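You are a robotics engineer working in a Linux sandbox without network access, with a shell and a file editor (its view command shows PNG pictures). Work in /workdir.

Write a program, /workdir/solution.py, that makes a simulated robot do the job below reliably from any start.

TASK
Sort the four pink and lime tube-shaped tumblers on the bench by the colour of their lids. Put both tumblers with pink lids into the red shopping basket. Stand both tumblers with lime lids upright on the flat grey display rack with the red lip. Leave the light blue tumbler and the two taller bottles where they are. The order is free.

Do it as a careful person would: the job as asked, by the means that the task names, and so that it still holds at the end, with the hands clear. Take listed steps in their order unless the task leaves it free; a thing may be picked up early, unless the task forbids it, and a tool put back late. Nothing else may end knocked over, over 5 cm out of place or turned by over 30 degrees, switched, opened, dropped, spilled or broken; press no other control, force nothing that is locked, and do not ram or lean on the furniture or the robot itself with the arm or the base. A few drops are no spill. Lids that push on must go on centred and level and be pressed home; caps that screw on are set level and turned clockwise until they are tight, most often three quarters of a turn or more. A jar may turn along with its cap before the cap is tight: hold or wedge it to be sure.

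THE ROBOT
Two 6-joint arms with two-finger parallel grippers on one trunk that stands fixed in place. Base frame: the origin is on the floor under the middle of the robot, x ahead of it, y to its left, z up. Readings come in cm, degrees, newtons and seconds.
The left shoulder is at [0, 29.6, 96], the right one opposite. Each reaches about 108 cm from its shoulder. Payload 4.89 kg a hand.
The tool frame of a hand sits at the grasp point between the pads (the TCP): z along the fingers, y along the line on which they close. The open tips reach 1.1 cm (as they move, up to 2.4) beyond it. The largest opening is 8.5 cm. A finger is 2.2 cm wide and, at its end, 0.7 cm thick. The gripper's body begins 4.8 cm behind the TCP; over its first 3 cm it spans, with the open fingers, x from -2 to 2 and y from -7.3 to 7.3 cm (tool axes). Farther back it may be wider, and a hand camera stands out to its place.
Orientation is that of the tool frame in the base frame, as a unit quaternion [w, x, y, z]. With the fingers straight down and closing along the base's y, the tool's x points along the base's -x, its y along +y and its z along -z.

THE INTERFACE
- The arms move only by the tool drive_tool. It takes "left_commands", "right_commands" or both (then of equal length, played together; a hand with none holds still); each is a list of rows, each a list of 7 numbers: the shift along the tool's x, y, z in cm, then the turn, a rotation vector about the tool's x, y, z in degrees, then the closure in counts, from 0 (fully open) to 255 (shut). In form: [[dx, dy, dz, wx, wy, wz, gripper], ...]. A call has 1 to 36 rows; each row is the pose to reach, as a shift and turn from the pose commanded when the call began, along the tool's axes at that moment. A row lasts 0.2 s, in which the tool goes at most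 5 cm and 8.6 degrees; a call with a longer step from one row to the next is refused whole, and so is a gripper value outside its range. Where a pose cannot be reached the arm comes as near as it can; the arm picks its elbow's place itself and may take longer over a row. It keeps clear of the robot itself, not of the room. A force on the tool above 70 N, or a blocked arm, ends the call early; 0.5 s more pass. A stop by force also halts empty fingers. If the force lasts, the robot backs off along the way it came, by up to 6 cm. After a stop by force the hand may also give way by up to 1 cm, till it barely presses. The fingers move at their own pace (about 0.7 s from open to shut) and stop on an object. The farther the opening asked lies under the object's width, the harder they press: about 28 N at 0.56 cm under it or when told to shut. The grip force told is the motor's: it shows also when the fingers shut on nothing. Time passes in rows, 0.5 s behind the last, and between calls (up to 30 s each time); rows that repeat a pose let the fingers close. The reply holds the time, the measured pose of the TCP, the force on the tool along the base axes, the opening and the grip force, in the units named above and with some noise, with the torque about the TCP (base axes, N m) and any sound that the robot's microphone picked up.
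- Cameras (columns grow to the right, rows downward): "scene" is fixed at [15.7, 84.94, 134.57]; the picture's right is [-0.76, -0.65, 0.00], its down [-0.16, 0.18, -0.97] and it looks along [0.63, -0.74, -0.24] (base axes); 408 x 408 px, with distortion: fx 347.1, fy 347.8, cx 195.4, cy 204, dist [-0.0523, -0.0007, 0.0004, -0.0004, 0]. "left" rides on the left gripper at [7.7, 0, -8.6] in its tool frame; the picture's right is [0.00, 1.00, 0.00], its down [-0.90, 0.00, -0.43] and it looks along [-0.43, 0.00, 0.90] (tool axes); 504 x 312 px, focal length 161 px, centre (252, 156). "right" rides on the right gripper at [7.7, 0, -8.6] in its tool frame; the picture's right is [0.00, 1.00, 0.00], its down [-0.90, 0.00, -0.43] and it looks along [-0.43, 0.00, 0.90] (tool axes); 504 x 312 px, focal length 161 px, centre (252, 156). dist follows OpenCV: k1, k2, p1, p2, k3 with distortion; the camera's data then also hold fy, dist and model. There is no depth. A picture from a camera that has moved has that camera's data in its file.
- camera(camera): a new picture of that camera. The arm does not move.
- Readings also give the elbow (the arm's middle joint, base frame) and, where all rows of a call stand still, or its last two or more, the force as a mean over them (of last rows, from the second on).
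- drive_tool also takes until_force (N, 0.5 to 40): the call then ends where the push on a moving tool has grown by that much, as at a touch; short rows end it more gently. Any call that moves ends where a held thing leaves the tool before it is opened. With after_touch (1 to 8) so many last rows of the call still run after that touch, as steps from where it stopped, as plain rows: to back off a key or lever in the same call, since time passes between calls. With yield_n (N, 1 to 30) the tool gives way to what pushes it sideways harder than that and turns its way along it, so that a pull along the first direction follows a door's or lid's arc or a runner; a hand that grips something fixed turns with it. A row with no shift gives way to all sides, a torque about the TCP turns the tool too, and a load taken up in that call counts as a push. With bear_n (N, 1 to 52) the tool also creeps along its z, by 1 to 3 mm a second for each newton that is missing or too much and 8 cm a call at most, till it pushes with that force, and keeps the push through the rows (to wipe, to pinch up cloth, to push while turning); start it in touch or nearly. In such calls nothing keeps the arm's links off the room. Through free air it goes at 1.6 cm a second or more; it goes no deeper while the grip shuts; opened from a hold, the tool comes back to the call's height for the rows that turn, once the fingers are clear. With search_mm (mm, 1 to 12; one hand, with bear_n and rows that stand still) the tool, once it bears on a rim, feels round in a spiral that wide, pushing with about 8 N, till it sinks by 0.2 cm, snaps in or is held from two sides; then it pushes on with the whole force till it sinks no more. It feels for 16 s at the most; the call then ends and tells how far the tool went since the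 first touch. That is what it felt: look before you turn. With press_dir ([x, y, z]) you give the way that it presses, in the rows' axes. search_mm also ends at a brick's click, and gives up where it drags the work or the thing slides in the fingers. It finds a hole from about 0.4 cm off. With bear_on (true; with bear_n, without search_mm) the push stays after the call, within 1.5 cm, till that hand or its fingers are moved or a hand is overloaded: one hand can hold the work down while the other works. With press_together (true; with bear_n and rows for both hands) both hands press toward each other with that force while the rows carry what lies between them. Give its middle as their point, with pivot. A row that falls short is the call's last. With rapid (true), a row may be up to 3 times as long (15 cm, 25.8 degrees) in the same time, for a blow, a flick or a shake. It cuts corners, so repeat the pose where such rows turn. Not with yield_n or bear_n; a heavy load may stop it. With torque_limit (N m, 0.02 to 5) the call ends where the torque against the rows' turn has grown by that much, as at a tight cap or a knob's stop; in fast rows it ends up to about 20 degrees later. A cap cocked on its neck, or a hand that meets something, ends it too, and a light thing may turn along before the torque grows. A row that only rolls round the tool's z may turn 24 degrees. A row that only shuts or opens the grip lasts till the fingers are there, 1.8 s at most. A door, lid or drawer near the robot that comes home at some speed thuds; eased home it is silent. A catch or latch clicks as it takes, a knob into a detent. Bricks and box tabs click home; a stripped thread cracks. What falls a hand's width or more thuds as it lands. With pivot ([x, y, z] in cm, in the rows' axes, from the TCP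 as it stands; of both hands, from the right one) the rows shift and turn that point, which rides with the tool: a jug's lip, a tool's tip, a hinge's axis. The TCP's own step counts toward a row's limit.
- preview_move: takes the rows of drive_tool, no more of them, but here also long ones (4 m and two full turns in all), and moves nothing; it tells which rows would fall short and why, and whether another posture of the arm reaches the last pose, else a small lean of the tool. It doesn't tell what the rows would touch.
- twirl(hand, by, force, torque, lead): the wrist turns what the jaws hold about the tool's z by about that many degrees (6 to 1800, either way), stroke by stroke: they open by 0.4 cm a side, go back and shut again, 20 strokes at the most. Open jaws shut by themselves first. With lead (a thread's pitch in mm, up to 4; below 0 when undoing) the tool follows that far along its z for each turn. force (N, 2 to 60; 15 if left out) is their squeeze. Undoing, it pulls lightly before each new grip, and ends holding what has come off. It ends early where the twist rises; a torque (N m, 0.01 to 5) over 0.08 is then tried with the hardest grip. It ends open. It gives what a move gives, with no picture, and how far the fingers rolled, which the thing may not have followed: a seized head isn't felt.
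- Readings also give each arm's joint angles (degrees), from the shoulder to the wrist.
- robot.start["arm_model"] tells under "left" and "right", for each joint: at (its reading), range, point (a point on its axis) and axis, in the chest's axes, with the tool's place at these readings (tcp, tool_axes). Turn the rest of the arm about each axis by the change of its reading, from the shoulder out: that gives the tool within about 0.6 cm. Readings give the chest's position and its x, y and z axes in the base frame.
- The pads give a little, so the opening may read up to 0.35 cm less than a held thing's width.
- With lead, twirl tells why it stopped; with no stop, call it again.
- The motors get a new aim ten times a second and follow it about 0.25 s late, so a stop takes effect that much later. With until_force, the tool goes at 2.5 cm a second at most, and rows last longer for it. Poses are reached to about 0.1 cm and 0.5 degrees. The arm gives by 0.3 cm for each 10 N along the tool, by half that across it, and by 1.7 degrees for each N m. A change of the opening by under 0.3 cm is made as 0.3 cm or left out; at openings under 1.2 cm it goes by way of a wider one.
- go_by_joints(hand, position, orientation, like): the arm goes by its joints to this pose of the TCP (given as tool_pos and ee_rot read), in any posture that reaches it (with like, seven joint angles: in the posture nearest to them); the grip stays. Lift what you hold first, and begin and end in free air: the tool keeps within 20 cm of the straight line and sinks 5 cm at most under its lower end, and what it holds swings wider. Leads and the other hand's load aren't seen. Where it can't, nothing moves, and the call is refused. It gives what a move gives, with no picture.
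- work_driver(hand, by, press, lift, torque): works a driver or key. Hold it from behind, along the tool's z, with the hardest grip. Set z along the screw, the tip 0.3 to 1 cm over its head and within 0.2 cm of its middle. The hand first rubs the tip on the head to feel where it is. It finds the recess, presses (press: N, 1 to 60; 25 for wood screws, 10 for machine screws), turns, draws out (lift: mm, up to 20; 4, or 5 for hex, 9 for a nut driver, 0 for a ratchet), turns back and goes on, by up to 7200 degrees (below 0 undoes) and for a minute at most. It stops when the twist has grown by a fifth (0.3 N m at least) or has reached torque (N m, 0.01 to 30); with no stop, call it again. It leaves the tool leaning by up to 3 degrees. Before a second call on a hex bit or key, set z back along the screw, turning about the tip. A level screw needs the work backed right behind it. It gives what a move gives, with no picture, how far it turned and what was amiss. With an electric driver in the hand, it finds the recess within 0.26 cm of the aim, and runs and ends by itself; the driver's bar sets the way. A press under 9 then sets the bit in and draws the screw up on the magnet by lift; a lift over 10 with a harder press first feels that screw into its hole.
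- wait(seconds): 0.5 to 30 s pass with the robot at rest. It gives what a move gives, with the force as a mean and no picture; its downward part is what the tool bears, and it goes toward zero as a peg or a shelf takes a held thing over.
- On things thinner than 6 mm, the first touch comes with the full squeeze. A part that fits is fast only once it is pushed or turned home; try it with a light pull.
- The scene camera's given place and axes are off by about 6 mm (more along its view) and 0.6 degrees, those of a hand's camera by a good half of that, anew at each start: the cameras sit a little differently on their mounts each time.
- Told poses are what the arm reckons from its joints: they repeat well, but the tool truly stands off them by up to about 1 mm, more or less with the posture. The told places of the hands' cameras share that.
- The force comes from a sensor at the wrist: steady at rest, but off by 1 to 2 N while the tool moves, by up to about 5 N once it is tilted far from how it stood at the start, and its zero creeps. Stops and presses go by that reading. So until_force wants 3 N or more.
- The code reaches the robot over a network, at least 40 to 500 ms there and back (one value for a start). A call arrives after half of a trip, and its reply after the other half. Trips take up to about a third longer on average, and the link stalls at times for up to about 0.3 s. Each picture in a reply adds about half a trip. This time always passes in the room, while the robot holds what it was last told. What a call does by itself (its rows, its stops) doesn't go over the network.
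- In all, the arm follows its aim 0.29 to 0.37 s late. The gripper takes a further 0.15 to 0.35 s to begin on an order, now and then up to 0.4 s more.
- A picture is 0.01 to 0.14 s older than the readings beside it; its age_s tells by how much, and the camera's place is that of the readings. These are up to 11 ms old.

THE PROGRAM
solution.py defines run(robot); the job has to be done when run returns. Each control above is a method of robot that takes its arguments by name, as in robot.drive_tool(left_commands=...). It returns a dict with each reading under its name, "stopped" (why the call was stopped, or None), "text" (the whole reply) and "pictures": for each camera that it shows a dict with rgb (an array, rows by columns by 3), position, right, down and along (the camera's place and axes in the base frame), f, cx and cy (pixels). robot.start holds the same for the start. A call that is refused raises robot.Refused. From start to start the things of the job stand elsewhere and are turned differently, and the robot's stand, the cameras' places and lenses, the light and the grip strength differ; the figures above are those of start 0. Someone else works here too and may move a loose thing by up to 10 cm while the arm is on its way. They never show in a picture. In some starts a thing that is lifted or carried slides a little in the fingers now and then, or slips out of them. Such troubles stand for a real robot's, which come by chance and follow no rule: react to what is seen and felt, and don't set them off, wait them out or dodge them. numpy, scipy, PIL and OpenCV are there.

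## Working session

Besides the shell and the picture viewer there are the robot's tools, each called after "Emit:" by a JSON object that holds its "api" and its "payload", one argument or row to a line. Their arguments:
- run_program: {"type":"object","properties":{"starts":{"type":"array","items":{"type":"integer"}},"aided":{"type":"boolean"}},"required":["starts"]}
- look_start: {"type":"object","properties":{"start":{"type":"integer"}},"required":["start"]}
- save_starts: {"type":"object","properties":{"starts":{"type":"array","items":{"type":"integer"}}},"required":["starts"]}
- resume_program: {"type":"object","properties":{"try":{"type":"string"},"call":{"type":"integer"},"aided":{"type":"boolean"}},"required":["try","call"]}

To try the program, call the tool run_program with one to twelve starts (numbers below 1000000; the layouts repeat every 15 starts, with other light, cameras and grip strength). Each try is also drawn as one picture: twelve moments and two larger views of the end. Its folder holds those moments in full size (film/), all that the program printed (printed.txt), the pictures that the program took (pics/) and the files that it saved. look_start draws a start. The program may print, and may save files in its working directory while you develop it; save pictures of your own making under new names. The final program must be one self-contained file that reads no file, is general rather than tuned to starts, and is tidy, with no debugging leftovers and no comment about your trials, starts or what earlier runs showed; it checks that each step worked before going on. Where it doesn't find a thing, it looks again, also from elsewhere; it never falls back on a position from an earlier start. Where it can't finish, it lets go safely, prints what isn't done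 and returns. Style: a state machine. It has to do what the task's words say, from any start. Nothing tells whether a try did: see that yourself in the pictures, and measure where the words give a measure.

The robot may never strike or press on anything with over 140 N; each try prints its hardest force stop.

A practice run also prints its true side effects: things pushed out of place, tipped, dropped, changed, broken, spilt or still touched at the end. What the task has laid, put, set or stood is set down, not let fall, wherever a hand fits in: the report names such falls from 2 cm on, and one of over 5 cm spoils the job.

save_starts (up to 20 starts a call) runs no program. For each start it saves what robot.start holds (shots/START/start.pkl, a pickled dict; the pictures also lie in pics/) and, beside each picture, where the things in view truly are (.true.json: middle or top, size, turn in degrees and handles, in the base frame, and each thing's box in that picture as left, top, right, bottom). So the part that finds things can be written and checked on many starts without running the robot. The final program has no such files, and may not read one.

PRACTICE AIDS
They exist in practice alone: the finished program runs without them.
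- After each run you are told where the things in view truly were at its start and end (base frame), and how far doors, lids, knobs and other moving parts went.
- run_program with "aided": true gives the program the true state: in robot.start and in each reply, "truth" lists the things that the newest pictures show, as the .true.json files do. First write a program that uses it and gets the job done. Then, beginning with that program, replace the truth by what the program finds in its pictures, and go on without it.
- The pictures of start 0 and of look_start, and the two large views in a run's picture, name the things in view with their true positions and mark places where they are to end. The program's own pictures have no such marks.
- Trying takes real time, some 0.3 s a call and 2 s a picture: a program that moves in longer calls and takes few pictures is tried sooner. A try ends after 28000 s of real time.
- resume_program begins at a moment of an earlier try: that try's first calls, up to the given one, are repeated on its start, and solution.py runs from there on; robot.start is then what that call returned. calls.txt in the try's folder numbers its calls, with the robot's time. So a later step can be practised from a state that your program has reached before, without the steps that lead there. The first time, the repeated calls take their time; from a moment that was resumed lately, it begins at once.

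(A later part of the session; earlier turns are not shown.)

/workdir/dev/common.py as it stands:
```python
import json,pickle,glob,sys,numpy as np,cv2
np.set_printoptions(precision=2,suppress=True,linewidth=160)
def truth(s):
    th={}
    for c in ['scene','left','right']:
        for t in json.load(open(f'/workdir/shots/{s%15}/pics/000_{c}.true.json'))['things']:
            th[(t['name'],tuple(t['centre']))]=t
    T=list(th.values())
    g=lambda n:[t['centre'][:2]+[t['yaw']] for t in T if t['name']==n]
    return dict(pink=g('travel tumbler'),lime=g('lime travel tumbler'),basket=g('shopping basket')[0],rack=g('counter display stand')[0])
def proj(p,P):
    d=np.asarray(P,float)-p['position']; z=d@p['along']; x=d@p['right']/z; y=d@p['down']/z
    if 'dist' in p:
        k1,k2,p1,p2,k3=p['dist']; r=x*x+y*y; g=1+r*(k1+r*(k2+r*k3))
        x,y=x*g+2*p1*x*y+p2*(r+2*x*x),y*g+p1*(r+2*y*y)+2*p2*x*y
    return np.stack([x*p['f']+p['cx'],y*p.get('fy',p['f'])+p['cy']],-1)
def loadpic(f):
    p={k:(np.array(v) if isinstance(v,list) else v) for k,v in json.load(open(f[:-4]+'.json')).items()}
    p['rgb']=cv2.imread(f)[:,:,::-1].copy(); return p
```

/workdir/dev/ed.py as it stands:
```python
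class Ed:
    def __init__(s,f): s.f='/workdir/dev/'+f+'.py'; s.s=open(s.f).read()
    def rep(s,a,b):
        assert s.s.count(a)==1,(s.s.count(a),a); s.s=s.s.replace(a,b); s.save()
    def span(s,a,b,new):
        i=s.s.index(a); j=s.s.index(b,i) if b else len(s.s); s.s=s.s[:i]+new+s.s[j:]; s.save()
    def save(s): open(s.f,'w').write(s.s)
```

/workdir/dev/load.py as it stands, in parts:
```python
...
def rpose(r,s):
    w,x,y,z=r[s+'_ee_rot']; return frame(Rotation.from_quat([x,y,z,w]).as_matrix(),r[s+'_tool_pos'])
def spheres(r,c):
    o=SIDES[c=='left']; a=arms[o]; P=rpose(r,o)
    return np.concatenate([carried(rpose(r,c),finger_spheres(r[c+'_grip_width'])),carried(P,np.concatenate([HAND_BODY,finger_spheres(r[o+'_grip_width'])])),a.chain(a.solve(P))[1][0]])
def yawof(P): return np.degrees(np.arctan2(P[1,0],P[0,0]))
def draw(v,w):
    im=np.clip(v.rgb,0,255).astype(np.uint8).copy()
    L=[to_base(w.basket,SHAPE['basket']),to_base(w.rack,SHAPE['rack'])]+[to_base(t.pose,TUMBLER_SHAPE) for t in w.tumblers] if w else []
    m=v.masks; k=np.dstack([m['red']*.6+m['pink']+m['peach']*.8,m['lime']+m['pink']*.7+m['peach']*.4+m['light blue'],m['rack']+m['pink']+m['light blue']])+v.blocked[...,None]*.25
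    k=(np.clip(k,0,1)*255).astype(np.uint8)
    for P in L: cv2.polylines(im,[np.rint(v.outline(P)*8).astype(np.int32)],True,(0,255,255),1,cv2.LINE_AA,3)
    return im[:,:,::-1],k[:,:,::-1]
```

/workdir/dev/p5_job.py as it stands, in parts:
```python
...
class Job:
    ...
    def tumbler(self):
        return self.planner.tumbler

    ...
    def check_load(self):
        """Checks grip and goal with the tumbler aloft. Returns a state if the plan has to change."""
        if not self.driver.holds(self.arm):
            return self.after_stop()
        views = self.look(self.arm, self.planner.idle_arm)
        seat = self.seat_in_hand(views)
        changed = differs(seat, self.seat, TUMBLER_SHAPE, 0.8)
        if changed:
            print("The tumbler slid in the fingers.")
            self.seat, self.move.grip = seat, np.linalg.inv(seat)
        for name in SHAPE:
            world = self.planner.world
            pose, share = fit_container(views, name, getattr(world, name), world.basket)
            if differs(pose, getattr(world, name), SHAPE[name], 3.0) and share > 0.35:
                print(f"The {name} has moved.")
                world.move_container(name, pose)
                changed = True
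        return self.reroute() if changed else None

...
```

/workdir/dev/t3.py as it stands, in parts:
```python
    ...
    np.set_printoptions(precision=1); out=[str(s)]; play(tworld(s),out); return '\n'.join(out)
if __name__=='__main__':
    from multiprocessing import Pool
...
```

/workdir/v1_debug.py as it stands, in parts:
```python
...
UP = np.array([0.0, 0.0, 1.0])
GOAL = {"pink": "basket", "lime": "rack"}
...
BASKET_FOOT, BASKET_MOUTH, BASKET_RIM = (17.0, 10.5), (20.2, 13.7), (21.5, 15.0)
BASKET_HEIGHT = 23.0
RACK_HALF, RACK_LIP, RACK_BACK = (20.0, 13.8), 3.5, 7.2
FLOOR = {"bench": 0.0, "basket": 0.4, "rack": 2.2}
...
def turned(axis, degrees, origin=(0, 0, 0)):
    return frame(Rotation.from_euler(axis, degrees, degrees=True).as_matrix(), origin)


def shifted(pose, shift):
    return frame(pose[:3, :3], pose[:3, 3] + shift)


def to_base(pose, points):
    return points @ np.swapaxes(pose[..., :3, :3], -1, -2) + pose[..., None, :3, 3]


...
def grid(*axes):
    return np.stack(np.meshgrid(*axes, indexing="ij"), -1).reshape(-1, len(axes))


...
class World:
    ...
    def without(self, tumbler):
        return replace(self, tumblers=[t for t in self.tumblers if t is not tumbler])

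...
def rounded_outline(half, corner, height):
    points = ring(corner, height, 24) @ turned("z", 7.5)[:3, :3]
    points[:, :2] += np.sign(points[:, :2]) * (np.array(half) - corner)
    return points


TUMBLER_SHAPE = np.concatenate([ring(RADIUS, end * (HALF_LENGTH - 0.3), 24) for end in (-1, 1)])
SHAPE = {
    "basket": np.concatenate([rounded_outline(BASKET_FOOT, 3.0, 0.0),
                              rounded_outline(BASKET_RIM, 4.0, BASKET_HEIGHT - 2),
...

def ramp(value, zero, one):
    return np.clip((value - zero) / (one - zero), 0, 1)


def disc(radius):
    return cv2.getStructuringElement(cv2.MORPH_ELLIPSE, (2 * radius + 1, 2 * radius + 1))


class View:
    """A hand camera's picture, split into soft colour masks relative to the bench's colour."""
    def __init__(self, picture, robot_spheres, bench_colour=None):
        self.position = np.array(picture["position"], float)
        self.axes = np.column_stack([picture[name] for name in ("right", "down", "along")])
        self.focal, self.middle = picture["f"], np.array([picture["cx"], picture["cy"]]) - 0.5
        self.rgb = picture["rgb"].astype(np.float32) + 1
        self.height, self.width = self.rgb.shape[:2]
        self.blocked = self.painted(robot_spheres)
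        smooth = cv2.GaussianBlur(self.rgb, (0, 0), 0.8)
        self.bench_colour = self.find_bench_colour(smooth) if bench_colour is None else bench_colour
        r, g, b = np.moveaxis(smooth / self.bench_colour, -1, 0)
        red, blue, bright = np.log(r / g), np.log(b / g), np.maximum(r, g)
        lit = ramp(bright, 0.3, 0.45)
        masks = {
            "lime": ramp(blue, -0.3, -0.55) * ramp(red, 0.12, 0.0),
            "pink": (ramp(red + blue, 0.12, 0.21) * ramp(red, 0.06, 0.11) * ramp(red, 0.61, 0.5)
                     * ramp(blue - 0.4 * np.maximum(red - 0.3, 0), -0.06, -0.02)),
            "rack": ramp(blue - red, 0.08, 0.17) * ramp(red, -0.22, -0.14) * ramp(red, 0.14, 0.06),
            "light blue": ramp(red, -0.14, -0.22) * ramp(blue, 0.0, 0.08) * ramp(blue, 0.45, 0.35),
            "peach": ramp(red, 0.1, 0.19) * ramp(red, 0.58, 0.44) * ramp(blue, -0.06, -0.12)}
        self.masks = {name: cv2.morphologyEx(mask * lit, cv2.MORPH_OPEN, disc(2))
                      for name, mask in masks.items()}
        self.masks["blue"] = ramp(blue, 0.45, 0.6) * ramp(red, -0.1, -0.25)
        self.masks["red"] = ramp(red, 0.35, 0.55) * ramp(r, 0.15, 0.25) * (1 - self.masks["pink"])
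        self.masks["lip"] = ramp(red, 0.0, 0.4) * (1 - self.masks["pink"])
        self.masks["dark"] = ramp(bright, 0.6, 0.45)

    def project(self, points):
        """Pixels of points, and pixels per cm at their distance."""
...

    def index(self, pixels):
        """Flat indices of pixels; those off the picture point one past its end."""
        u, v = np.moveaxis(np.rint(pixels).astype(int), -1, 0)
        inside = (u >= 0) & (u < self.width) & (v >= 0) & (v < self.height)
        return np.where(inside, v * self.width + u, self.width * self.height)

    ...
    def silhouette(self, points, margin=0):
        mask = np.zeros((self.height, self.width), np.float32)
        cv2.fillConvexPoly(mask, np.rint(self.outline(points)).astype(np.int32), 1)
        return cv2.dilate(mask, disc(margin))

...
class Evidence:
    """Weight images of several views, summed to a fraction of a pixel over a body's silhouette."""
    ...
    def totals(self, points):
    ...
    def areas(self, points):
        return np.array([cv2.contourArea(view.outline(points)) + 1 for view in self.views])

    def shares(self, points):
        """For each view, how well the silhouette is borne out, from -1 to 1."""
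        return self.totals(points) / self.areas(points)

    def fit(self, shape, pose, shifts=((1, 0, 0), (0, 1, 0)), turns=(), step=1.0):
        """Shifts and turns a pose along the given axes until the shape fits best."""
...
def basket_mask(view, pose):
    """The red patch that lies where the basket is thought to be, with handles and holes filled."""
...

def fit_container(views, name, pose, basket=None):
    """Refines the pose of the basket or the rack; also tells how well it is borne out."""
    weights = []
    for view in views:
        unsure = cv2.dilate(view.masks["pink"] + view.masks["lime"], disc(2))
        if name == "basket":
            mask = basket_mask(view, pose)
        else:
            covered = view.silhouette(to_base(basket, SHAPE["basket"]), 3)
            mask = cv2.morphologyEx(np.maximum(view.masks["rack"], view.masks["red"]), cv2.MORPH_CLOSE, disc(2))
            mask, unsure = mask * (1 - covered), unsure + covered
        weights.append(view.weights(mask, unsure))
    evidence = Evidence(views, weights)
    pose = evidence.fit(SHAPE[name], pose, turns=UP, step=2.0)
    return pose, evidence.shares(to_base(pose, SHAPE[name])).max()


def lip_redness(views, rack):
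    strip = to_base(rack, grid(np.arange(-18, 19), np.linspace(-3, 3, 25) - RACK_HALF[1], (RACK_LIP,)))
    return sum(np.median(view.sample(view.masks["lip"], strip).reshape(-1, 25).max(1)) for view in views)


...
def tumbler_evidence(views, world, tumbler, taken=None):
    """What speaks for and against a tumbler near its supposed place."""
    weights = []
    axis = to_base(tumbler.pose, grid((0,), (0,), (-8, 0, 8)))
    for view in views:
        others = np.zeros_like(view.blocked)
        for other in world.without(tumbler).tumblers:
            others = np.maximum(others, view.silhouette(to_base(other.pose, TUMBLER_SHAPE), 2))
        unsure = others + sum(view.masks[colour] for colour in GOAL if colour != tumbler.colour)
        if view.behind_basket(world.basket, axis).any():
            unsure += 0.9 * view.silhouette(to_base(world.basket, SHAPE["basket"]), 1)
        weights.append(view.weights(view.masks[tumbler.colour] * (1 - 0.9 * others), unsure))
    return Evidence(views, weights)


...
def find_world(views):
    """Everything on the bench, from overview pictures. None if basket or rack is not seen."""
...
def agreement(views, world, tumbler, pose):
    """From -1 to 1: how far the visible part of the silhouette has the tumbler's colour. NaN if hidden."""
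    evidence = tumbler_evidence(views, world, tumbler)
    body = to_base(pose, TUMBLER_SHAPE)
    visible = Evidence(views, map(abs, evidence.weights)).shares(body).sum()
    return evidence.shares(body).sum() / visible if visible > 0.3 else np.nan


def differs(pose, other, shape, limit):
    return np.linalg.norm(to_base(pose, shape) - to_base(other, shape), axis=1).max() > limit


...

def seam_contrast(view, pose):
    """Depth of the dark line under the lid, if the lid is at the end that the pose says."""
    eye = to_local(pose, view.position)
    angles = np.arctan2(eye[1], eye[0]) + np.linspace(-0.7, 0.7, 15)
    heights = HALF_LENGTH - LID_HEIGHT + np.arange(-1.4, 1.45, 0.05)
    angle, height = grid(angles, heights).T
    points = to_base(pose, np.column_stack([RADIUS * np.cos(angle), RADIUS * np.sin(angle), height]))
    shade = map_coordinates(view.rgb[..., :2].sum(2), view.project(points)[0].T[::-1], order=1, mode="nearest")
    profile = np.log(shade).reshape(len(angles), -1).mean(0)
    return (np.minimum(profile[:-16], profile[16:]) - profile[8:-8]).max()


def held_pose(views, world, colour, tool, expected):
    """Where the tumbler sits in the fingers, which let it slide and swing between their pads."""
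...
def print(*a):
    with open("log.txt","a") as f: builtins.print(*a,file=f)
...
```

```bash
cd /workdir; cat dev/shots.py; cat dev/t6.py; cat dev/t9.py
```

```text
import pickle,sys,glob
from PIL import Image, ImageDraw
S=pickle.load(open(glob.glob('/workdir/runs/'+sys.argv[1])[0]+'/shots.pkl','rb')); I=list(map(int,sys.argv[2:])); c=min(4,len(I))
W=Image.new('RGB',(504*c,312*((len(I)+c-1)//c)))
for k,i in enumerate(I):
    im=Image.fromarray(S[i][2]['rgb']); ImageDraw.Draw(im).text((3,3),f'{i} {S[i][0]} {S[i][1]}',fill='yellow'); W.paste(im,((k%c)*504,(k//c)*312))
W.save('/workdir/v/a.png')
from load import *
np.set_printoptions(precision=1)
E={'b':[],'r':[],'t':[]}; bad=[];tt=[]
for f in sorted(glob.glob(sys.argv[1]+'/shots.pkl')):
    s=int(f.split('start')[1].split('/')[0]); t=truth(s)
    S=[x for x in pickle.load(open(f,'rb')) if x[0]=='survey']
    for k in range(0,len(S),2):
        t0=time.time(); V=[View(p,spheres(r,c)) for tag,c,p,T,r in S[k:k+2]]; w=find_world(V); tt.append(time.time()-t0)
        if w is None: print(s,k,'none'); bad.append((V,w)); continue
        eb=[*(w.basket[:2,3]-t['basket'][:2]),(yawof(w.basket)-t['basket'][2]+90)%180-90]; er=[*(w.rack[:2,3]-t['rack'][:2]),(yawof(w.rack)-t['rack'][2]+180)%360-180]
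        T=np.array([x['centre'] for j in (0,1) for x in S[k+j][3] if 'travel' in x['name']])+(0,0,.3)
        et=[np.linalg.norm(T-x.centre,axis=1).min()+(0 if x.upright else 100) for x in w.tumblers]
        E['b'].append(eb);E['r'].append(er);E['t']+=et
        if k==0: print(s,np.array(eb),np.array(er),np.array(w.bystanders).reshape(-1,4)[:,:2].ravel())
        if len(et)!=4 or max(et)>1.3 or np.abs(eb).max()>2 or np.abs(er).max()>3: print('  BAD',s,k,np.array(eb),np.array(er),np.array(et)); bad.append((V,w))
for k,v in E.items(): print(k,np.mean(v,0),np.std(v,0),np.abs(v).max(0))
print(np.mean(tt))
bad=(bad+[(V,w)])[:3]
cv2.imwrite('v/a.png',np.vstack([np.hstack([i[:230] for v in V for i in draw(v,w)]) for V,w in bad]))
from load import *
np.set_printoptions(precision=2)
E={}
for f in sorted(glob.glob('/workdir/runs/00[56]*/shots.pkl')):
    S=pickle.load(open(f,'rb')); L={}; s=f.split('start')[1][:2]
    for i,(tag,c,p,T,r) in enumerate(S):
        if tag=='survey':
            L[c]=View(p,spheres(r,c))
            if c=='right': w=find_world(list(L.values()))
            continue
        v=View(p,spheres(r,c),L[c].bench_colour)
        if tag=='watch': watch=v; continue
        tool=rpose(r,c); tt=min([t for t in T if 'travel' in t['name']],key=lambda t:np.linalg.norm(t['centre']-tool[:3,3])); tc=np.add(tt['centre'],(0,0,.3))
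        if tag=='hover':
            tg=min(w.tumblers,key=lambda t:np.linalg.norm(t.centre-tc)); V=[v,L[SIDES[c=='left']]]
            if scene_changed(V,w,tg): print(s,i,'changed')
            E.setdefault('others',[]).extend([[agreement(V,w,t,t.pose)] for t in w.without(tg).tumblers])
        if tag in('hover','pregrip'):
            P=relocate([v],w,tg)
            if P is None: print(s,i,tag,'lost'); continue
            tg.pose=P; E.setdefault(tag,[]).append([*(P[:2,3]-tc[:2]),agreement([v],w,tg,P)])
        if tag=='carried' and r[c+'_grip_width']>4:
            V=[v,watch]; P=held_pose(V,w.without(tg),tg.colour,tool,frame(np.eye(3),tc+(.5,0,.8)))
            E.setdefault(tag,[]).append([*(P[:3,3]-tc),np.degrees(np.arccos(min(P[2,2],1)))])
            tg.pose=P
            if scene_changed(V,w,tg): print(s,i,'changed c')
        if tag in('hover','carried'):
            for n in SHAPE:
                P,sh=fit_container(V,n,getattr(w,n),w.basket); E.setdefault(tag+n+c,[]).append([np.linalg.norm(to_base(P,SHAPE[n])-to_base(getattr(w,n),SHAPE[n]),axis=1).max(),sh])
for k,v in E.items(): print(k,np.nanmean(v,0),np.nanstd(v,0),np.nanmin(v,0),np.nanmax(v,0))
```

```bash
cd /workdir; for s in 124 125 128; do echo == $s; grep -B2 -A2 -E "has moved" runs/009_start$s/log.txt | cut -c1-180; done; for s in 120 122 127; do echo == $s; grep -B1 -A2 -E "slid|has moved" runs/009_start$s/log.txt | cut -c1-180; done
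```

```text
== 124
13.4 #2 approach>GRIP (0.1s) [ 83.   18.6 104.3] w8.52 F[2.0, 0.2, -1.3] at[83.4 18.4 90. ]
20.7 #4 grip>LIFT (0.0s) [82.8 18.7 94.5] w5.52 F[2.1, 0.5, 0.4]
The rack has moved.
23.0 #5 lift>CARRY (0.2s) [82.8 18.7 97.2] w5.52 F[2.0, -0.1, -4.5] seat[-2.6  0.3  3.7]
The rack has moved.
26.4 #8 carry>CARRY (0.2s) [ 99.8  22.5 106.1] w5.52 F[1.8, 0.2, -3.5] seat[-2.6  0.3  3.7]
The rack has moved.
28.4 #10 carry>CARRY (0.2s) [100.4  24.8  99.6] w5.52 F[1.9, 0.2, -3.4] seat[-2.6  0.3  3.7]
30.1 #12 carry>SET_DOWN (0.1s) [102.5  26.3  99.6] w5.52 F[1.7, 0.4, -3.6] seat[-2.6  0.3  3.7]
== 125
19.3 #4 grip>LIFT (0.0s) [64.7 23.  94.4] w5.59 F[0.8, -2.0, 2.4]
22.1 #5 lift>CARRY (0.1s) [64.7 23.  97.2] w5.59 F[1.1, -2.3, -1.6] seat[-3.5  0.1  4.5]
The rack has moved.
27.4 #8 carry>CARRY (0.2s) [ 97.5  11.8 102.5] w5.59 F[0.9, -2.1, 0.0] seat[-3.5  0.1  4.5]
30.2 #10 carry>SET_DOWN (0.1s) [97.5 13.  99.6] w5.59 F[0.9, -1.6, 0.7] seat[-3.5  0.1  4.5]
--
137.5 #36 approach>GRIP (0.1s) [ 89.5 -10.7 106.1] w8.47 F[-0.6, -1.0, 1.1] at[ 90.4 -10.4  90. ]
146.7 #38 grip>LIFT (0.0s) [ 89.7 -10.8  96.1] w5.59 F[-0.6, -0.6, 0.8]
The basket has moved.
149.6 #39 lift>CARRY (0.3s) [ 89.7 -10.8  98.9] w5.59 F[-0.1, -0.8, -1.6] seat[-2.3  0.3  5.9]
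The basket has moved.
159.0 #42 carry>CARRY (0.2s) [ 83.4 -46.1 124. ] w5.59 F[-0.8, -0.3, -0.7] seat[-2.3  0.3  5.9]
163.1 #46 carry>SET_DOWN (0.1s) [ 84.6 -48.9  99.5] w5.59 F[-0.5, -0.6, -1.0] seat[-2.3  0.3  5.9]
== 128
23.9 #4 grip>LIFT (0.0s) [70.5 19.7 94.4] w5.43 F[-0.8, -0.8, -0.9]
27.2 #5 lift>CARRY (0.2s) [70.6 19.7 97.2] w5.43 F[-0.6, -1.3, -2.8] seat[-1.8 -0.   3.2]
The rack has moved.
33.7 #8 carry>CARRY (0.2s) [105.9  34.4 102.5] w5.43 F[-0.6, -1.0, -2.6] seat[-1.8 -0.   3.2]
The rack has moved.
37.2 #10 carry>CARRY (0.2s) [105.1  33.4  99.7] w5.43 F[-0.4, -0.9, -2.6] seat[-1.8 -0.   3.2]
40.5 #12 carry>SET_DOWN (0.1s) [104.9  33.7  99.6] w5.43 F[-0.4, -1.3, -2.9] seat[-1.8 -0.   3.2]
== 120
51.9 #14 grip>LIFT (0.0s) [70.2 14.8 94.4] w5.56 F[2.3, 1.0, 1.7]
The tumbler slid in the fingers.
54.9 #15 lift>CARRY (0.3s) [70.2 14.7 97.2] w5.43 F[2.1, 1.0, -3.9] seat[-3.1 -0.3  5.1]
59.1 #18 carry>SET_DOWN (0.1s) [ 97.   25.1 103.8] w5.43 F[2.2, 1.8, -3.1] seat[-3.1 -0.3  5.1]
--
178.0 #47 lift>CARRY (0.2s) [81.   7.7 98.1] w5.37 F[-0.1, 1.9, -2.0] seat[-2.5  0.3  4.8]
The tumbler slid in the fingers.
181.4 #50 carry>CARRY (0.2s) [ 81.    7.7 123.3] w5.4 F[0.2, 1.8, -2.6] seat[-3.3  0.3  6.9]
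186.6 #52 carry>SET_DOWN (0.1s) [ 93.3 -37.5 125.4] w5.37 F[-0.2, 1.6, -1.6] seat[-3.3  0.3  6.9]
== 122
66.5 #15 lift>CARRY (0.1s) [66.4 20.  97.2] w5.35 F[1.0, -1.6, -1.8] seat[-2.5  0.   3.7]
The tumbler slid in the fingers.
72.3 #18 carry>CARRY (0.2s) [102.7  25.5 102.4] w5.32 F[0.5, -2.4, -1.7] seat[-3.2  0.   4.2]
75.1 #20 carry>SET_DOWN (0.1s) [103.   25.4 100.5] w5.32 F[0.7, -1.7, -1.2] seat[-3.2  0.   4.2]
--
109.6 #26 grip>LIFT (0.0s) [65.  -8.6 95.3] w5.32 F[0.9, 0.2, 2.8]
The tumbler slid in the fingers.
113.4 #27 lift>CARRY (0.3s) [65.  -8.5 98.1] w5.49 F[1.8, 0.4, -2.7] seat[-3.1 -0.2  5.6]
123.2 #30 carry>SET_DOWN (0.2s) [ 91.3 -29.2 124.4] w5.49 F[1.4, 0.2, -2.3] seat[-3.1 -0.2  5.6]
== 127
146.6 #34 plan>APPROACH (2.7s) pink right [93.9 -4.9 90. ] z[ 0.5 -0.4 -0.8] -> basket True [ 84.3 -27.7  95.7] z[ 0.5  0.3 -0.8] c5.8
Something on the bench has moved; looking again.
161.5 #34 approach>LET_GO (0.1s) [ 91.7  -3.4 105.2] w8.5 F[3.5, -1.1, -0.9] at[93.9 -4.9 90. ]
164.9 #36 let_go>SURVEY (0.0s) [ 81.    4.1 115.2] w8.5 F[3.4, -1.3, -1.3]
--
233.1 #51 lift>CARRY (0.1s) [81.3  7.6 98.1] w5.54 F[-0.8, -0.7, -1.0] seat[-2.4 -0.2  4.3]
The tumbler slid in the fingers.
237.3 #54 carry>CARRY (0.2s) [ 79.6   6.5 123.3] w5.54 F[-0.8, -0.9, -0.6] seat[-3.4  0.3  4.9]
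The tumbler slid in the fingers.
242.2 #56 carry>CARRY (0.1s) [ 84.7 -27.1 123.9] w5.54 F[1.7, -0.9, -1.0] seat[-5.6  2.2  6.4]
The tumbler slid in the fingers.
246.0 #58 carry>CARRY (0.1s) [ 84.8 -25.2 101.9] w5.54 F[1.8, -1.1, -1.2] seat[-4.2  1.3  5.8]
The tumbler slid in the fingers.
248.4 #60 carry>CARRY (0.1s) [ 84.4 -26.3 100.5] w5.54 F[2.1, -1.6, -1.3] seat[-2.3 -0.2  4.2]
251.4 #62 carry>SET_DOWN (0.1s) [ 84.6 -28.1  98.1] w5.54 F[0.9, -0.8, -0.7] seat[-2.3 -0.2  4.2]
```

```bash
cd /workdir; cat > dev/masks.py <<'E'
from load import *
def views_of(run):
    S=pickle.load(open(glob.glob('/workdir/runs/'+run)[0]+'/shots.pkl','rb')); B={}; V=[]
    for tag,c,p,T,r in S:
        v=View(p,spheres(r,c),None if tag=='survey' else B.get(c)); B[c]=v.bench_colour; v.tag,v.c,v.r=tag,c,r; V.append(v)
    return V
if __name__=='__main__':
    rows=[]
    for a in sys.argv[1:]:
        run,idx=a.split(':'); V=views_of(run)
        for i in map(int,idx.split(',')):
            im,k=draw(V[i],None); im=im.copy(); cv2.putText(im,f'{run[-3:]} {i} {V[i].tag} {V[i].c}',(3,12),0,.45,(0,255,255)); rows.append(np.hstack([im,k]))
    if len(rows)%2: rows.append(rows[0]*0)
    cv2.imwrite('/workdir/v/a.png',np.vstack([np.hstack(rows[i:i+2]) for i in range(0,len(rows),2)]))
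E
python3 dev/masks.py '009*127:51,54,56,57' '009*124:6,8' '009*125:40,42'
```

```text
(no output)
```

View /workdir/v/a.png

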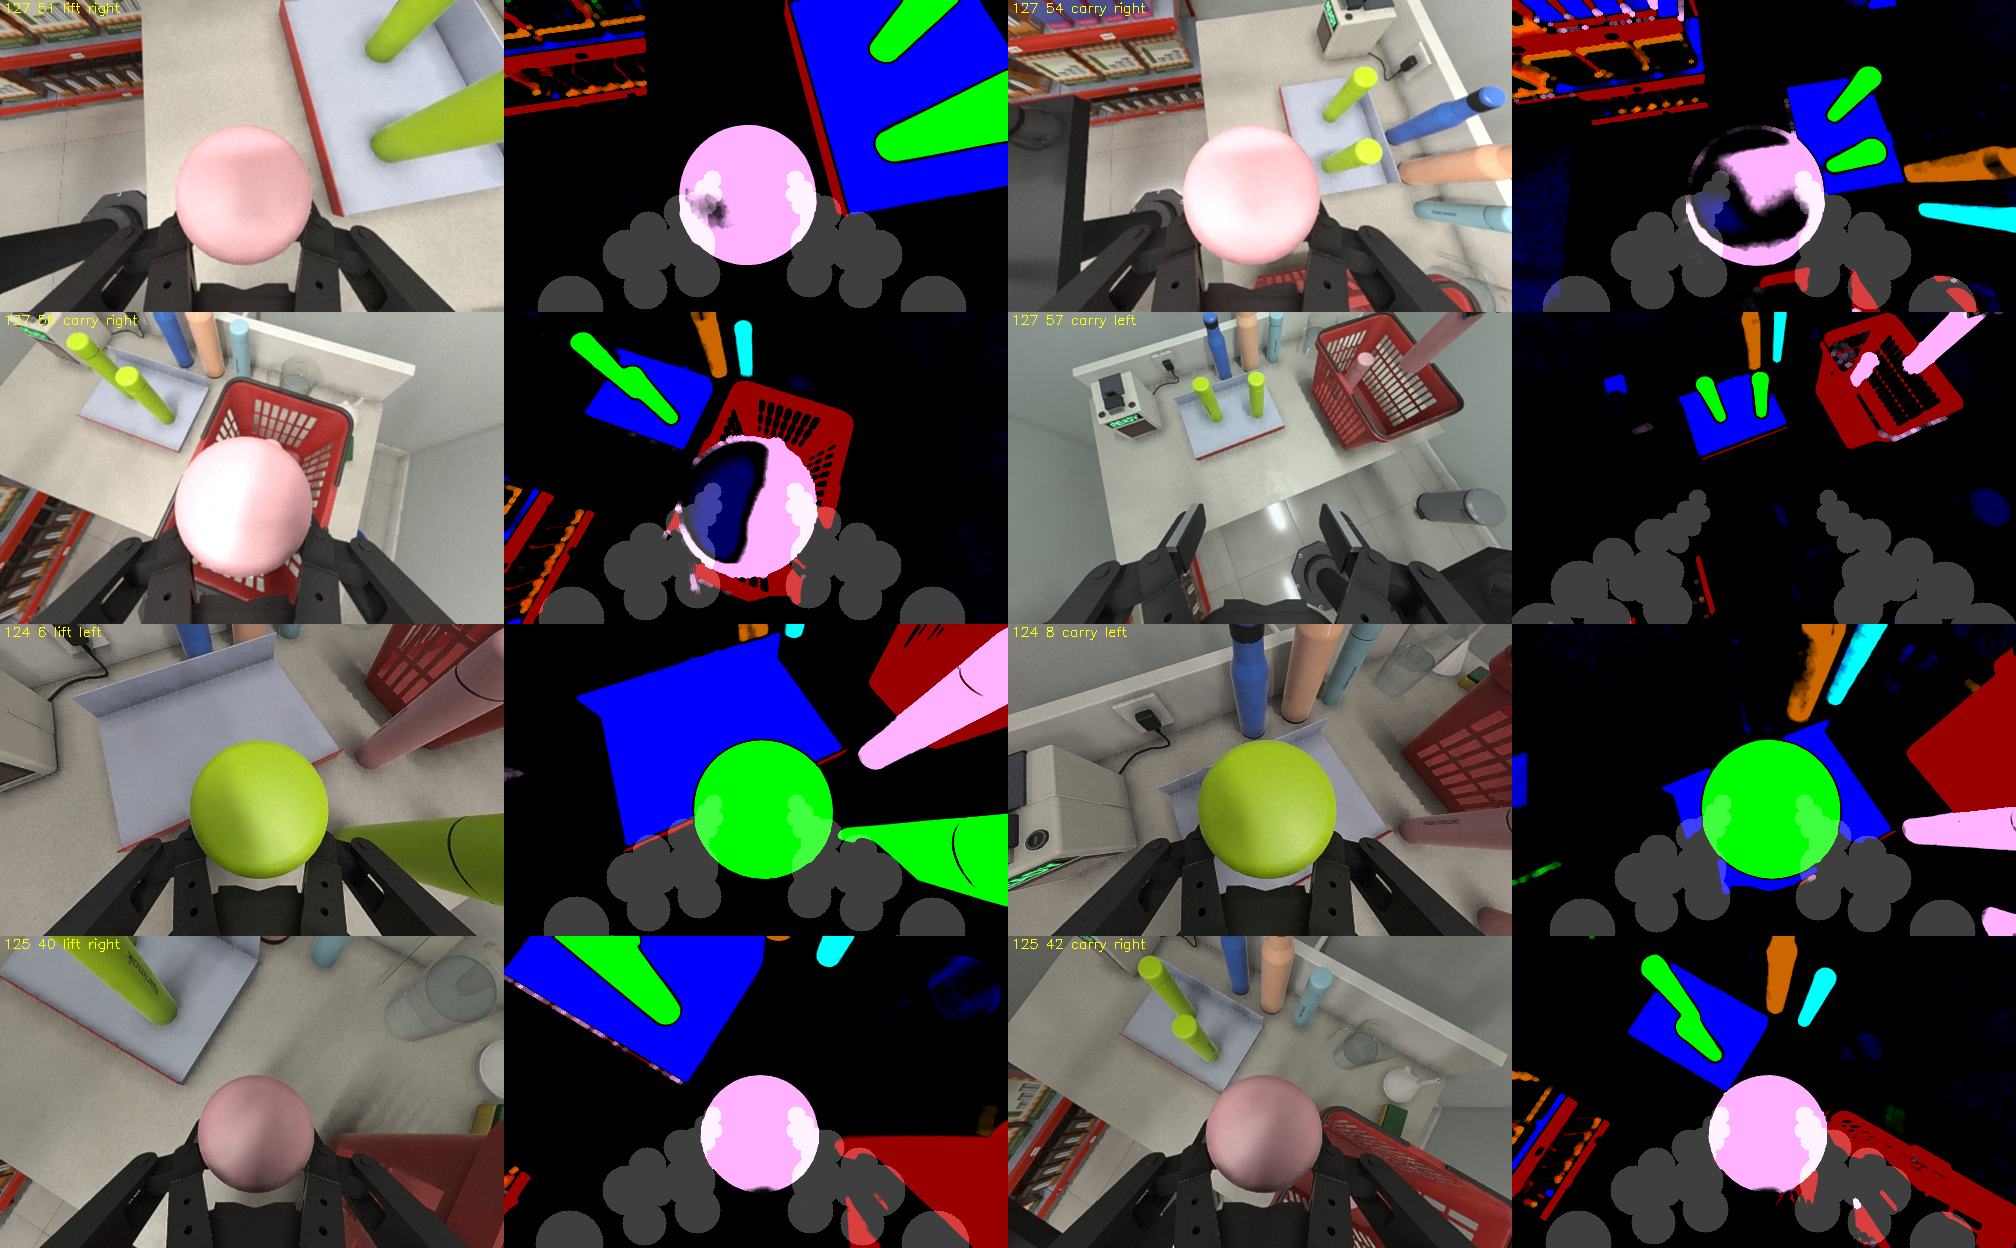

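```bash
cd /workdir/dev; python3 - <<'E'
from ed import Ed
e=Ed('p2_see')
e.span('''SHAPE = {
''','''

def ramp''','''RACK_SHELF = grid((-RACK_HALF[0], RACK_HALF[0]), (-RACK_HALF[1], RACK_HALF[1]), (FLOOR["rack"],))
RACK_WALL = grid((-RACK_HALF[0], RACK_HALF[0]), (RACK_HALF[1],), (1, RACK_BACK))
SHAPE = {"basket": np.concatenate([rounded_outline(BASKET_FOOT, 3.0, 0.0),
                                   rounded_outline(BASKET_RIM, 4.0, BASKET_HEIGHT - 2),
                                   rounded_outline(BASKET_RIM, 4.0, BASKET_HEIGHT + 0.4)]),
         "rack": np.concatenate([RACK_SHELF, RACK_WALL])}
''')
e.rep('''        self.masks["dark"] = ramp(bright, 0.6, 0.45)
''','''        self.masks["dark"] = ramp(bright, 0.6, 0.45)
        self.masks["glare"] = ramp(smooth[..., 0], 240, 250)
''')
e.rep('''    def index(self, pixels):''','''    def faces(self, points):
        return ((points - self.position) @ self.axes[:, 2]).min() > 4

    def index(self, pixels):''')
e.span('''def fit_container(views, name, pose, basket=None):''','''def lip_redness''','''def container_evidence(views, name, pose, basket):
    weights = []
    for view in views:
        unsure = cv2.dilate(view.masks["pink"] + view.masks["lime"] + view.masks["glare"], disc(2))
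        if name == "basket":
            mask = basket_mask(view, pose)
        else:
            covered = view.silhouette(to_base(basket, SHAPE["basket"]), 3)
            whole, shelf, wall = (view.silhouette(to_base(pose, part))
                                  for part in (SHAPE["rack"], RACK_SHELF, RACK_WALL))
            mask = cv2.morphologyEx(np.maximum(view.masks["rack"], view.masks["red"]), cv2.MORPH_CLOSE, disc(2))
            mask, unsure = mask * (1 - covered), unsure + covered + whole * (1 - shelf) * (1 - wall)
        weights.append(view.weights(mask, unsure))
    return Evidence(views, weights)


def fit_container(views, name, pose, basket):
    """Refines the pose of the basket or the rack; also tells how well it is borne out."""
    evidence = container_evidence(views, name, pose, basket)
    pose = evidence.fit(SHAPE[name], pose, turns=UP, step=2.0)
    return pose, evidence.shares(to_base(pose, SHAPE[name])).max()


def moved_container(views, world, name):
    """The new pose of the basket or the rack if it has plainly moved, else None."""
    old = new = getattr(world, name)
    views = [view for view in views if view.faces(to_base(old, SHAPE[name]))]
    if not views:
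        return None
    for _ in range(2):
        new, share = fit_container(views, name, new, world.basket)
    evidence = container_evidence(views, name, new, world.basket)
    before, after = (evidence.totals(to_base(pose, SHAPE[name])) for pose in (old, new))
    gain = ((after - before) / evidence.areas(to_base(new, SHAPE[name]))).mean()
    STAT.append((np.linalg.norm(to_base(new, SHAPE[name]) - to_base(old, SHAPE[name]), axis=1).max(), gain, share, new))
    return new if differs(new, old, SHAPE[name], 2.5) and gain > 0.08 and share > 0.3 else None


''')
e.rep('''        unsure = others + sum(view.masks[colour] for colour in GOAL if colour != tumbler.colour)
''','''        unsure = others + sum(view.masks[name] for name in (*GOAL, "glare") if name != tumbler.colour)
''')
e.span('''    for name in SHAPE:
        pose, share = fit_container(views, name, getattr(world, name), world.basket)''','''

def seam_contrast''','''    return (any(moved_container(views, world, name) is not None for name in SHAPE)
            or any(agreement(views, world, t, t.pose) < 0.1 for t in world.without(target).tumblers))
''')
E
cat > t10.py <<'E'
from masks import *
import load
load.STAT=STAT=[]
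np.set_printoptions(precision=2)
def one(f):
    rng=np.random.default_rng(0); E={}; out=[]
    run=f.split('/')[-1]; V=views_of(run); s=int(run.split('start')[1]); t=truth(s)
    TP={n:turned('z',t[n][2],(*t[n][:2],80)) for n in SHAPE}
    for i,v in enumerate(V[:70]):
        if i==0 or V[i-1].c==v.c or V[i-1].tag!=v.tag or V[i-1].r['clock']!=v.r['clock']: continue
        P=V[i-1:i+1]
        if v.tag=='survey':
            w=find_world(P)
            for n in SHAPE: E.setdefault('survey'+n,[]).append([*(getattr(w,n)[:2,3]-TP[n][:2,3]),(yawof(getattr(w,n))-t[n][2]+90)%180-90])
            continue
        for n in SHAPE:
            r=moved_container(P,w,n); E.setdefault('still'+n,[]).append(STAT[-1][:3])
            if r is not None: out.append(f'{s} {i} {v.tag} false {n} {np.array(STAT[-1][:3])}')
            a=rng.uniform(0,6.3); d=rng.uniform(4,10); w2=replace(w,**{n:shifted(getattr(w,n),np.array([np.cos(a),np.sin(a),0])*d)})
            r=moved_container(P,w2,n); err=np.linalg.norm(to_base(STAT[-1][3],SHAPE[n])-to_base(getattr(w,n),SHAPE[n]),axis=1).max()
            E.setdefault('moved'+n,[]).append([*STAT[-1][:3],err,r is not None])
    return E,out
if __name__=='__main__':
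    from multiprocessing import Pool
    E={}
    for e,o in Pool(2).map(one,sorted(glob.glob('/workdir/runs/'+sys.argv[1]))):
        for l in o: print(l)
        for k in e: E.setdefault(k,[]).extend(e[k])
    for k,v in E.items(): print(k,len(v),*np.percentile(np.array(v,float),[0,5,50,95,100],axis=0),np.mean(v,0))
E
cd /workdir; time OMP_NUM_THREADS=1 python3 dev/t10.py '009*'
```

```text
surveybasket 80 [-0.39 -1.02 -1.  ] [-0.25 -0.9  -0.7 ] [ 0.31 -0.3  -0.02] [0.68 0.78 0.62] [0.71 0.79 0.83] [ 0.23 -0.17 -0.02]
surveyrack 80 [-0.61 -0.96 -1.51] [-0.54 -0.88 -0.82] [-0.05 -0.31 -0.14] [0.7  0.1  0.66] [3.86 0.23 1.32] [ 0.05 -0.32 -0.09]
stillbasket 206 [ 0.06 -0.01  0.1 ] [0.18 0.   0.62] [0.56 0.   0.94] [1.98 0.02 0.97] [5.14 0.06 0.98] [0.78 0.01 0.89]
movedbasket 206 [2.73 0.03 0.1  0.04 0.  ] [4.44 0.1  0.49 0.18 1.  ] [7.75 0.24 0.93 0.56 1.  ] [10.15  0.47  0.97  2.06  1.  ] [20.61  0.63  0.99 23.    1.  ] [7.6  0.25 0.88 0.93 0.96]
stillrack 206 [ 0.07 -0.01  0.12] [ 0.21 -0.    0.39] [0.62 0.   0.69] [1.63 0.01 0.87] [2.98 0.02 0.96] [0.73 0.   0.67]
movedrack 206 [2.04 0.02 0.12 0.17 0.  ] [3.87 0.06 0.39 0.26 0.  ] [6.58 0.23 0.69 0.74 1.  ] [10.33  0.43  0.87  2.78  1.  ] [11.12  0.56  0.96  8.38  1.  ] [6.72 0.24 0.67 1.04 0.9 ]
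real	0m48.688s
user	1m23.603s
sys	0m1.845s
```

```bash
cd /workdir; cat > dev/t11.py <<'E'
from masks import *
np.set_printoptions(precision=2)
bad=[]
for f in sorted(glob.glob('/workdir/runs/'+sys.argv[1])):
    run=f.split('/')[-1]; V=[v for v in views_of(run) if v.tag=='survey'][:14]; s=int(run.split('start')[1]); t=truth(s)
    for i in range(0,len(V),2):
        P=V[i:i+2]; w=find_world(P)
        e=np.array([[*(getattr(w,n)[:2,3]-t[n][:2]),(yawof(getattr(w,n))-t[n][2]+k/2)%k-k/2] for n,k in (('basket',180),('rack',360))])
        if abs(e).max()>2 or len(w.tumblers)!=4 or not all(x.upright for x in w.tumblers): print(s,i,e.ravel(),[lip_redness(P,w.rack@turned('z',a)) for a in (0,180)]); bad.append((P,w))
if bad: cv2.imwrite('v/a.png',np.vstack([np.hstack([i[:230] for v in V for i in draw(v,w)]) for V,w in bad[:4]]))
E
python3 dev/t11.py '009*'
```

```text
124 0 [ -0.14  -0.1    0.19   3.86  -0.29 179.6 ] [np.float64(0.002644153079017997), np.float64(0.0)]
```

View /workdir/v/a.png

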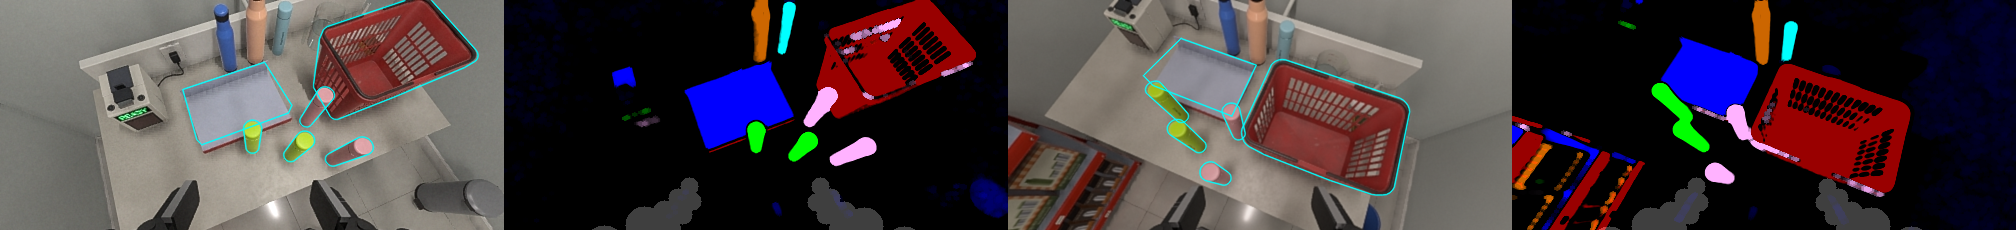

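```bash
cd /workdir/dev; python3 - <<'E'
from ed import Ed
e=Ed('p2_see')
e.span('''    pose, share = fit_container(views, name, turned("z", yaws[i], places[j]), basket)''','''    return pose if share > 0.5 else None''',
'''    fits = [fit_container(views, name, turned("z", yaws[i] + turn, places[j]), basket)
            for turn in ((0, 180) if name == "rack" else (0,))]
    pose = max((pose for pose, _ in fits), key=lambda option: lip_redness(views, option))
    pose, share = fit_container(views, name, pose, basket)
''')
e.rep("return pose if share > 0.5 else None","return pose if share > 0.4 else None")
e.rep("np.linspace(-3, 3, 25) - RACK_HALF[1]","np.linspace(-4, 4, 25) - RACK_HALF[1]")
e.span("    STAT.append(","    return new if differs","")
e.rep("gain > 0.08 and","gain > 0.07 and")
E
cat > t12.py <<'E'
from masks import *
np.set_printoptions(precision=1)
import re
def one(f):
    run=f.split('/')[-1]; V=views_of(run); out=[]; M=[]
    for i,v in enumerate(V):
        pair=i and V[i-1].c!=v.c and V[i-1].tag==v.tag and V[i-1].r['clock']==v.r['clock']
        if v.tag=='survey' and pair:
            w=find_world(V[i-1:i+1]); M.append([lip_redness(V[i-1:i+1],fit_container(V[i-1:i+1],'rack',w.rack@turned('z',a),w.basket)[0]) for a in (0,180)])
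        if v.tag=='lift' and V[i-1].tag=='grip':
            tool=rpose(v.r,v.c); tg=min(w.tumblers,key=lambda t:np.linalg.norm(t.centre-tool[:3,3])); w2=w.without(tg)
            P=held_pose([v],w2,tg.colour,tool,tg.pose); seat0=np.linalg.inv(tool)@P; out.append(f'\n{run[-3:]} {i} {tg.colour} z0 {P[2,3]:.1f}')
        elif pair and v.tag in('lift','carry'):
            a=V[i-1]; tool=rpose(a.r,a.c); E=tool@seat0; P=held_pose([a,v],w2,tg.colour,tool,E)
            out.append(f' {P[:3,3]-E[:3,3]}/{np.degrees(np.arccos(min(1,P[:3,2]@E[:3,2]))):.0f}' if differs(P,E,TUMBLER_SHAPE,.35) else ' .')
    return ''.join(out)+f'\n lip {np.min(M,0)[0]:.2f} {np.max(M,0)[1]:.2f}'
if __name__=='__main__':
    from multiprocessing import Pool
    for o in Pool(2).map(one,sorted(glob.glob('/workdir/runs/'+sys.argv[1]))): print(o,end='')
E
cd /workdir; time OMP_NUM_THREADS=1 python3 dev/t12.py '00[79]*'
```

```text
101 5 lime z0 89.7 . .
101 15 lime z0 89.7 . .
101 25 pink z0 88.8 . [-0.  -0.   0.6]/0
101 35 pink z0 89.8 . .
101 45 pink z0 89.3 . .
 lip 2.00 0.00
103 5 lime z0 90.1 . .
103 15 lime z0 90.1 . .
103 25 pink z0 89.5 . [-0.  -0.   0.4]/0
103 35 pink z0 90.2 . .
103 45 pink z0 89.9 . .
 lip 0.90 0.00
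108 5 lime z0 89.8 [-0.  -0.  -1.8]/0 [-0.   0.  -1.9]/0
108 15 lime z0 89.8 . [-5.1  0.9 -4.2]/30 [-2.5  1.2 -5.9]/29 [-2.6  1.2 -5.9]/29
108 29 pink z0 90.2 . .
108 39 pink z0 89.9 . .
108 49 pink z0 90.1 . .
 lip 1.18 0.00
112 5 lime z0 89.4 . .
112 15 lime z0 89.5 . .
112 25 pink z0 90.6 . .
112 35 pink z0 90.6 . .
 lip 0.51 0.02
120 5 lime z0 90.7 . .
120 15 lime z0 90.7 [ 0.3 -0.3 -2.1]/0 [ 0.4 -0.3 -2.1]/0
120 25 pink z0 90.0 . . .
120 37 pink z0 90.7 . .
120 47 pink z0 90.0 . [ 0.5  0.5 -2.1]/0 [ 0.8  0.3 -2.2]/0
 lip 1.26 0.00
121 5 lime z0 90.3 . .
121 15 lime z0 90.3 . .
121 25 pink z0 89.2 . . .
121 37 pink z0 90.4 . .
121 47 pink z0 89.1 . . .
 lip 1.32 0.00
122 5 lime z0 89.9 . .
122 15 lime z0 90.0 . [-0.1  0.1 -0.9]/0 [-0.1  0.1 -0.9]/0
122 27 pink z0 90.1 [ 0.1  0.2 -1.1]/0 [ 0.1  0.1 -1.1]/0 [ 0.1  0.1 -1. ]/0
122 39 pink z0 90.1 . . .
 lip 2.00 0.00
123 5 lime z0 90.6 . .
123 15 lime z0 90.6 . .
123 25 pink z0 89.8 . . .
123 37 pink z0 90.6 . .
123 47 pink z0 89.7 . . .
 lip 2.00 0.00
124 5 lime z0 90.0 . . . .
124 19 lime z0 90.0 . .
124 29 pink z0 89.2 . . .
124 41 pink z0 89.4 . [ 0.1 -0.1 -0.5]/0 [ 0.1  0.  -0.4]/0
 lip 1.28 0.01
125 5 lime z0 88.8 . . .
125 17 lime z0 88.9 . .
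125 27 pink z0 89.9 . . .
125 39 pink z0 89.9 . . . .
 lip 0.90 0.00
126 5 lime z0 90.2 . .
126 15 lime z0 90.2 . .
126 29 pink z0 89.9 . . .
126 41 pink z0 90.2 [-0.   0.1 -0.3]/0 [-0.1  0.1 -0.4]/0
126 51 pink z0 89.9 . . .
 lip 1.64 0.00
127 5 lime z0 90.0 . .
127 15 lime z0 90.0 . .
127 25 pink z0 90.5 . . .
127 41 pink z0 90.1 . .
127 51 pink z0 90.4 . . . . . .
 lip 1.14 0.00
128 5 lime z0 90.9 . . . .
128 19 lime z0 90.9 . .
128 33 pink z0 90.2 . . .
128 45 pink z0 90.9 . .
128 55 pink z0 90.3 . . .
 lip 1.28 0.00
129 5 lime z0 90.9 . .
129 15 lime z0 90.8 . .
129 25 pink z0 89.8 . . .
129 37 pink z0 89.9 . . .
 lip 2.00 0.01
130 5 lime z0 90.6 . .
130 15 lime z0 90.6 . .
 lip 2.00 0.00
131 5 lime z0 90.6 . .
131 15 lime z0 90.6 . .
131 25 pink z0 90.2 . . .
131 37 pink z0 90.7 . .
131 47 pink z0 90.2 . . .
 lip 1.34 0.00
real	0m50.024s
user	1m22.471s
sys	0m1.689s
```

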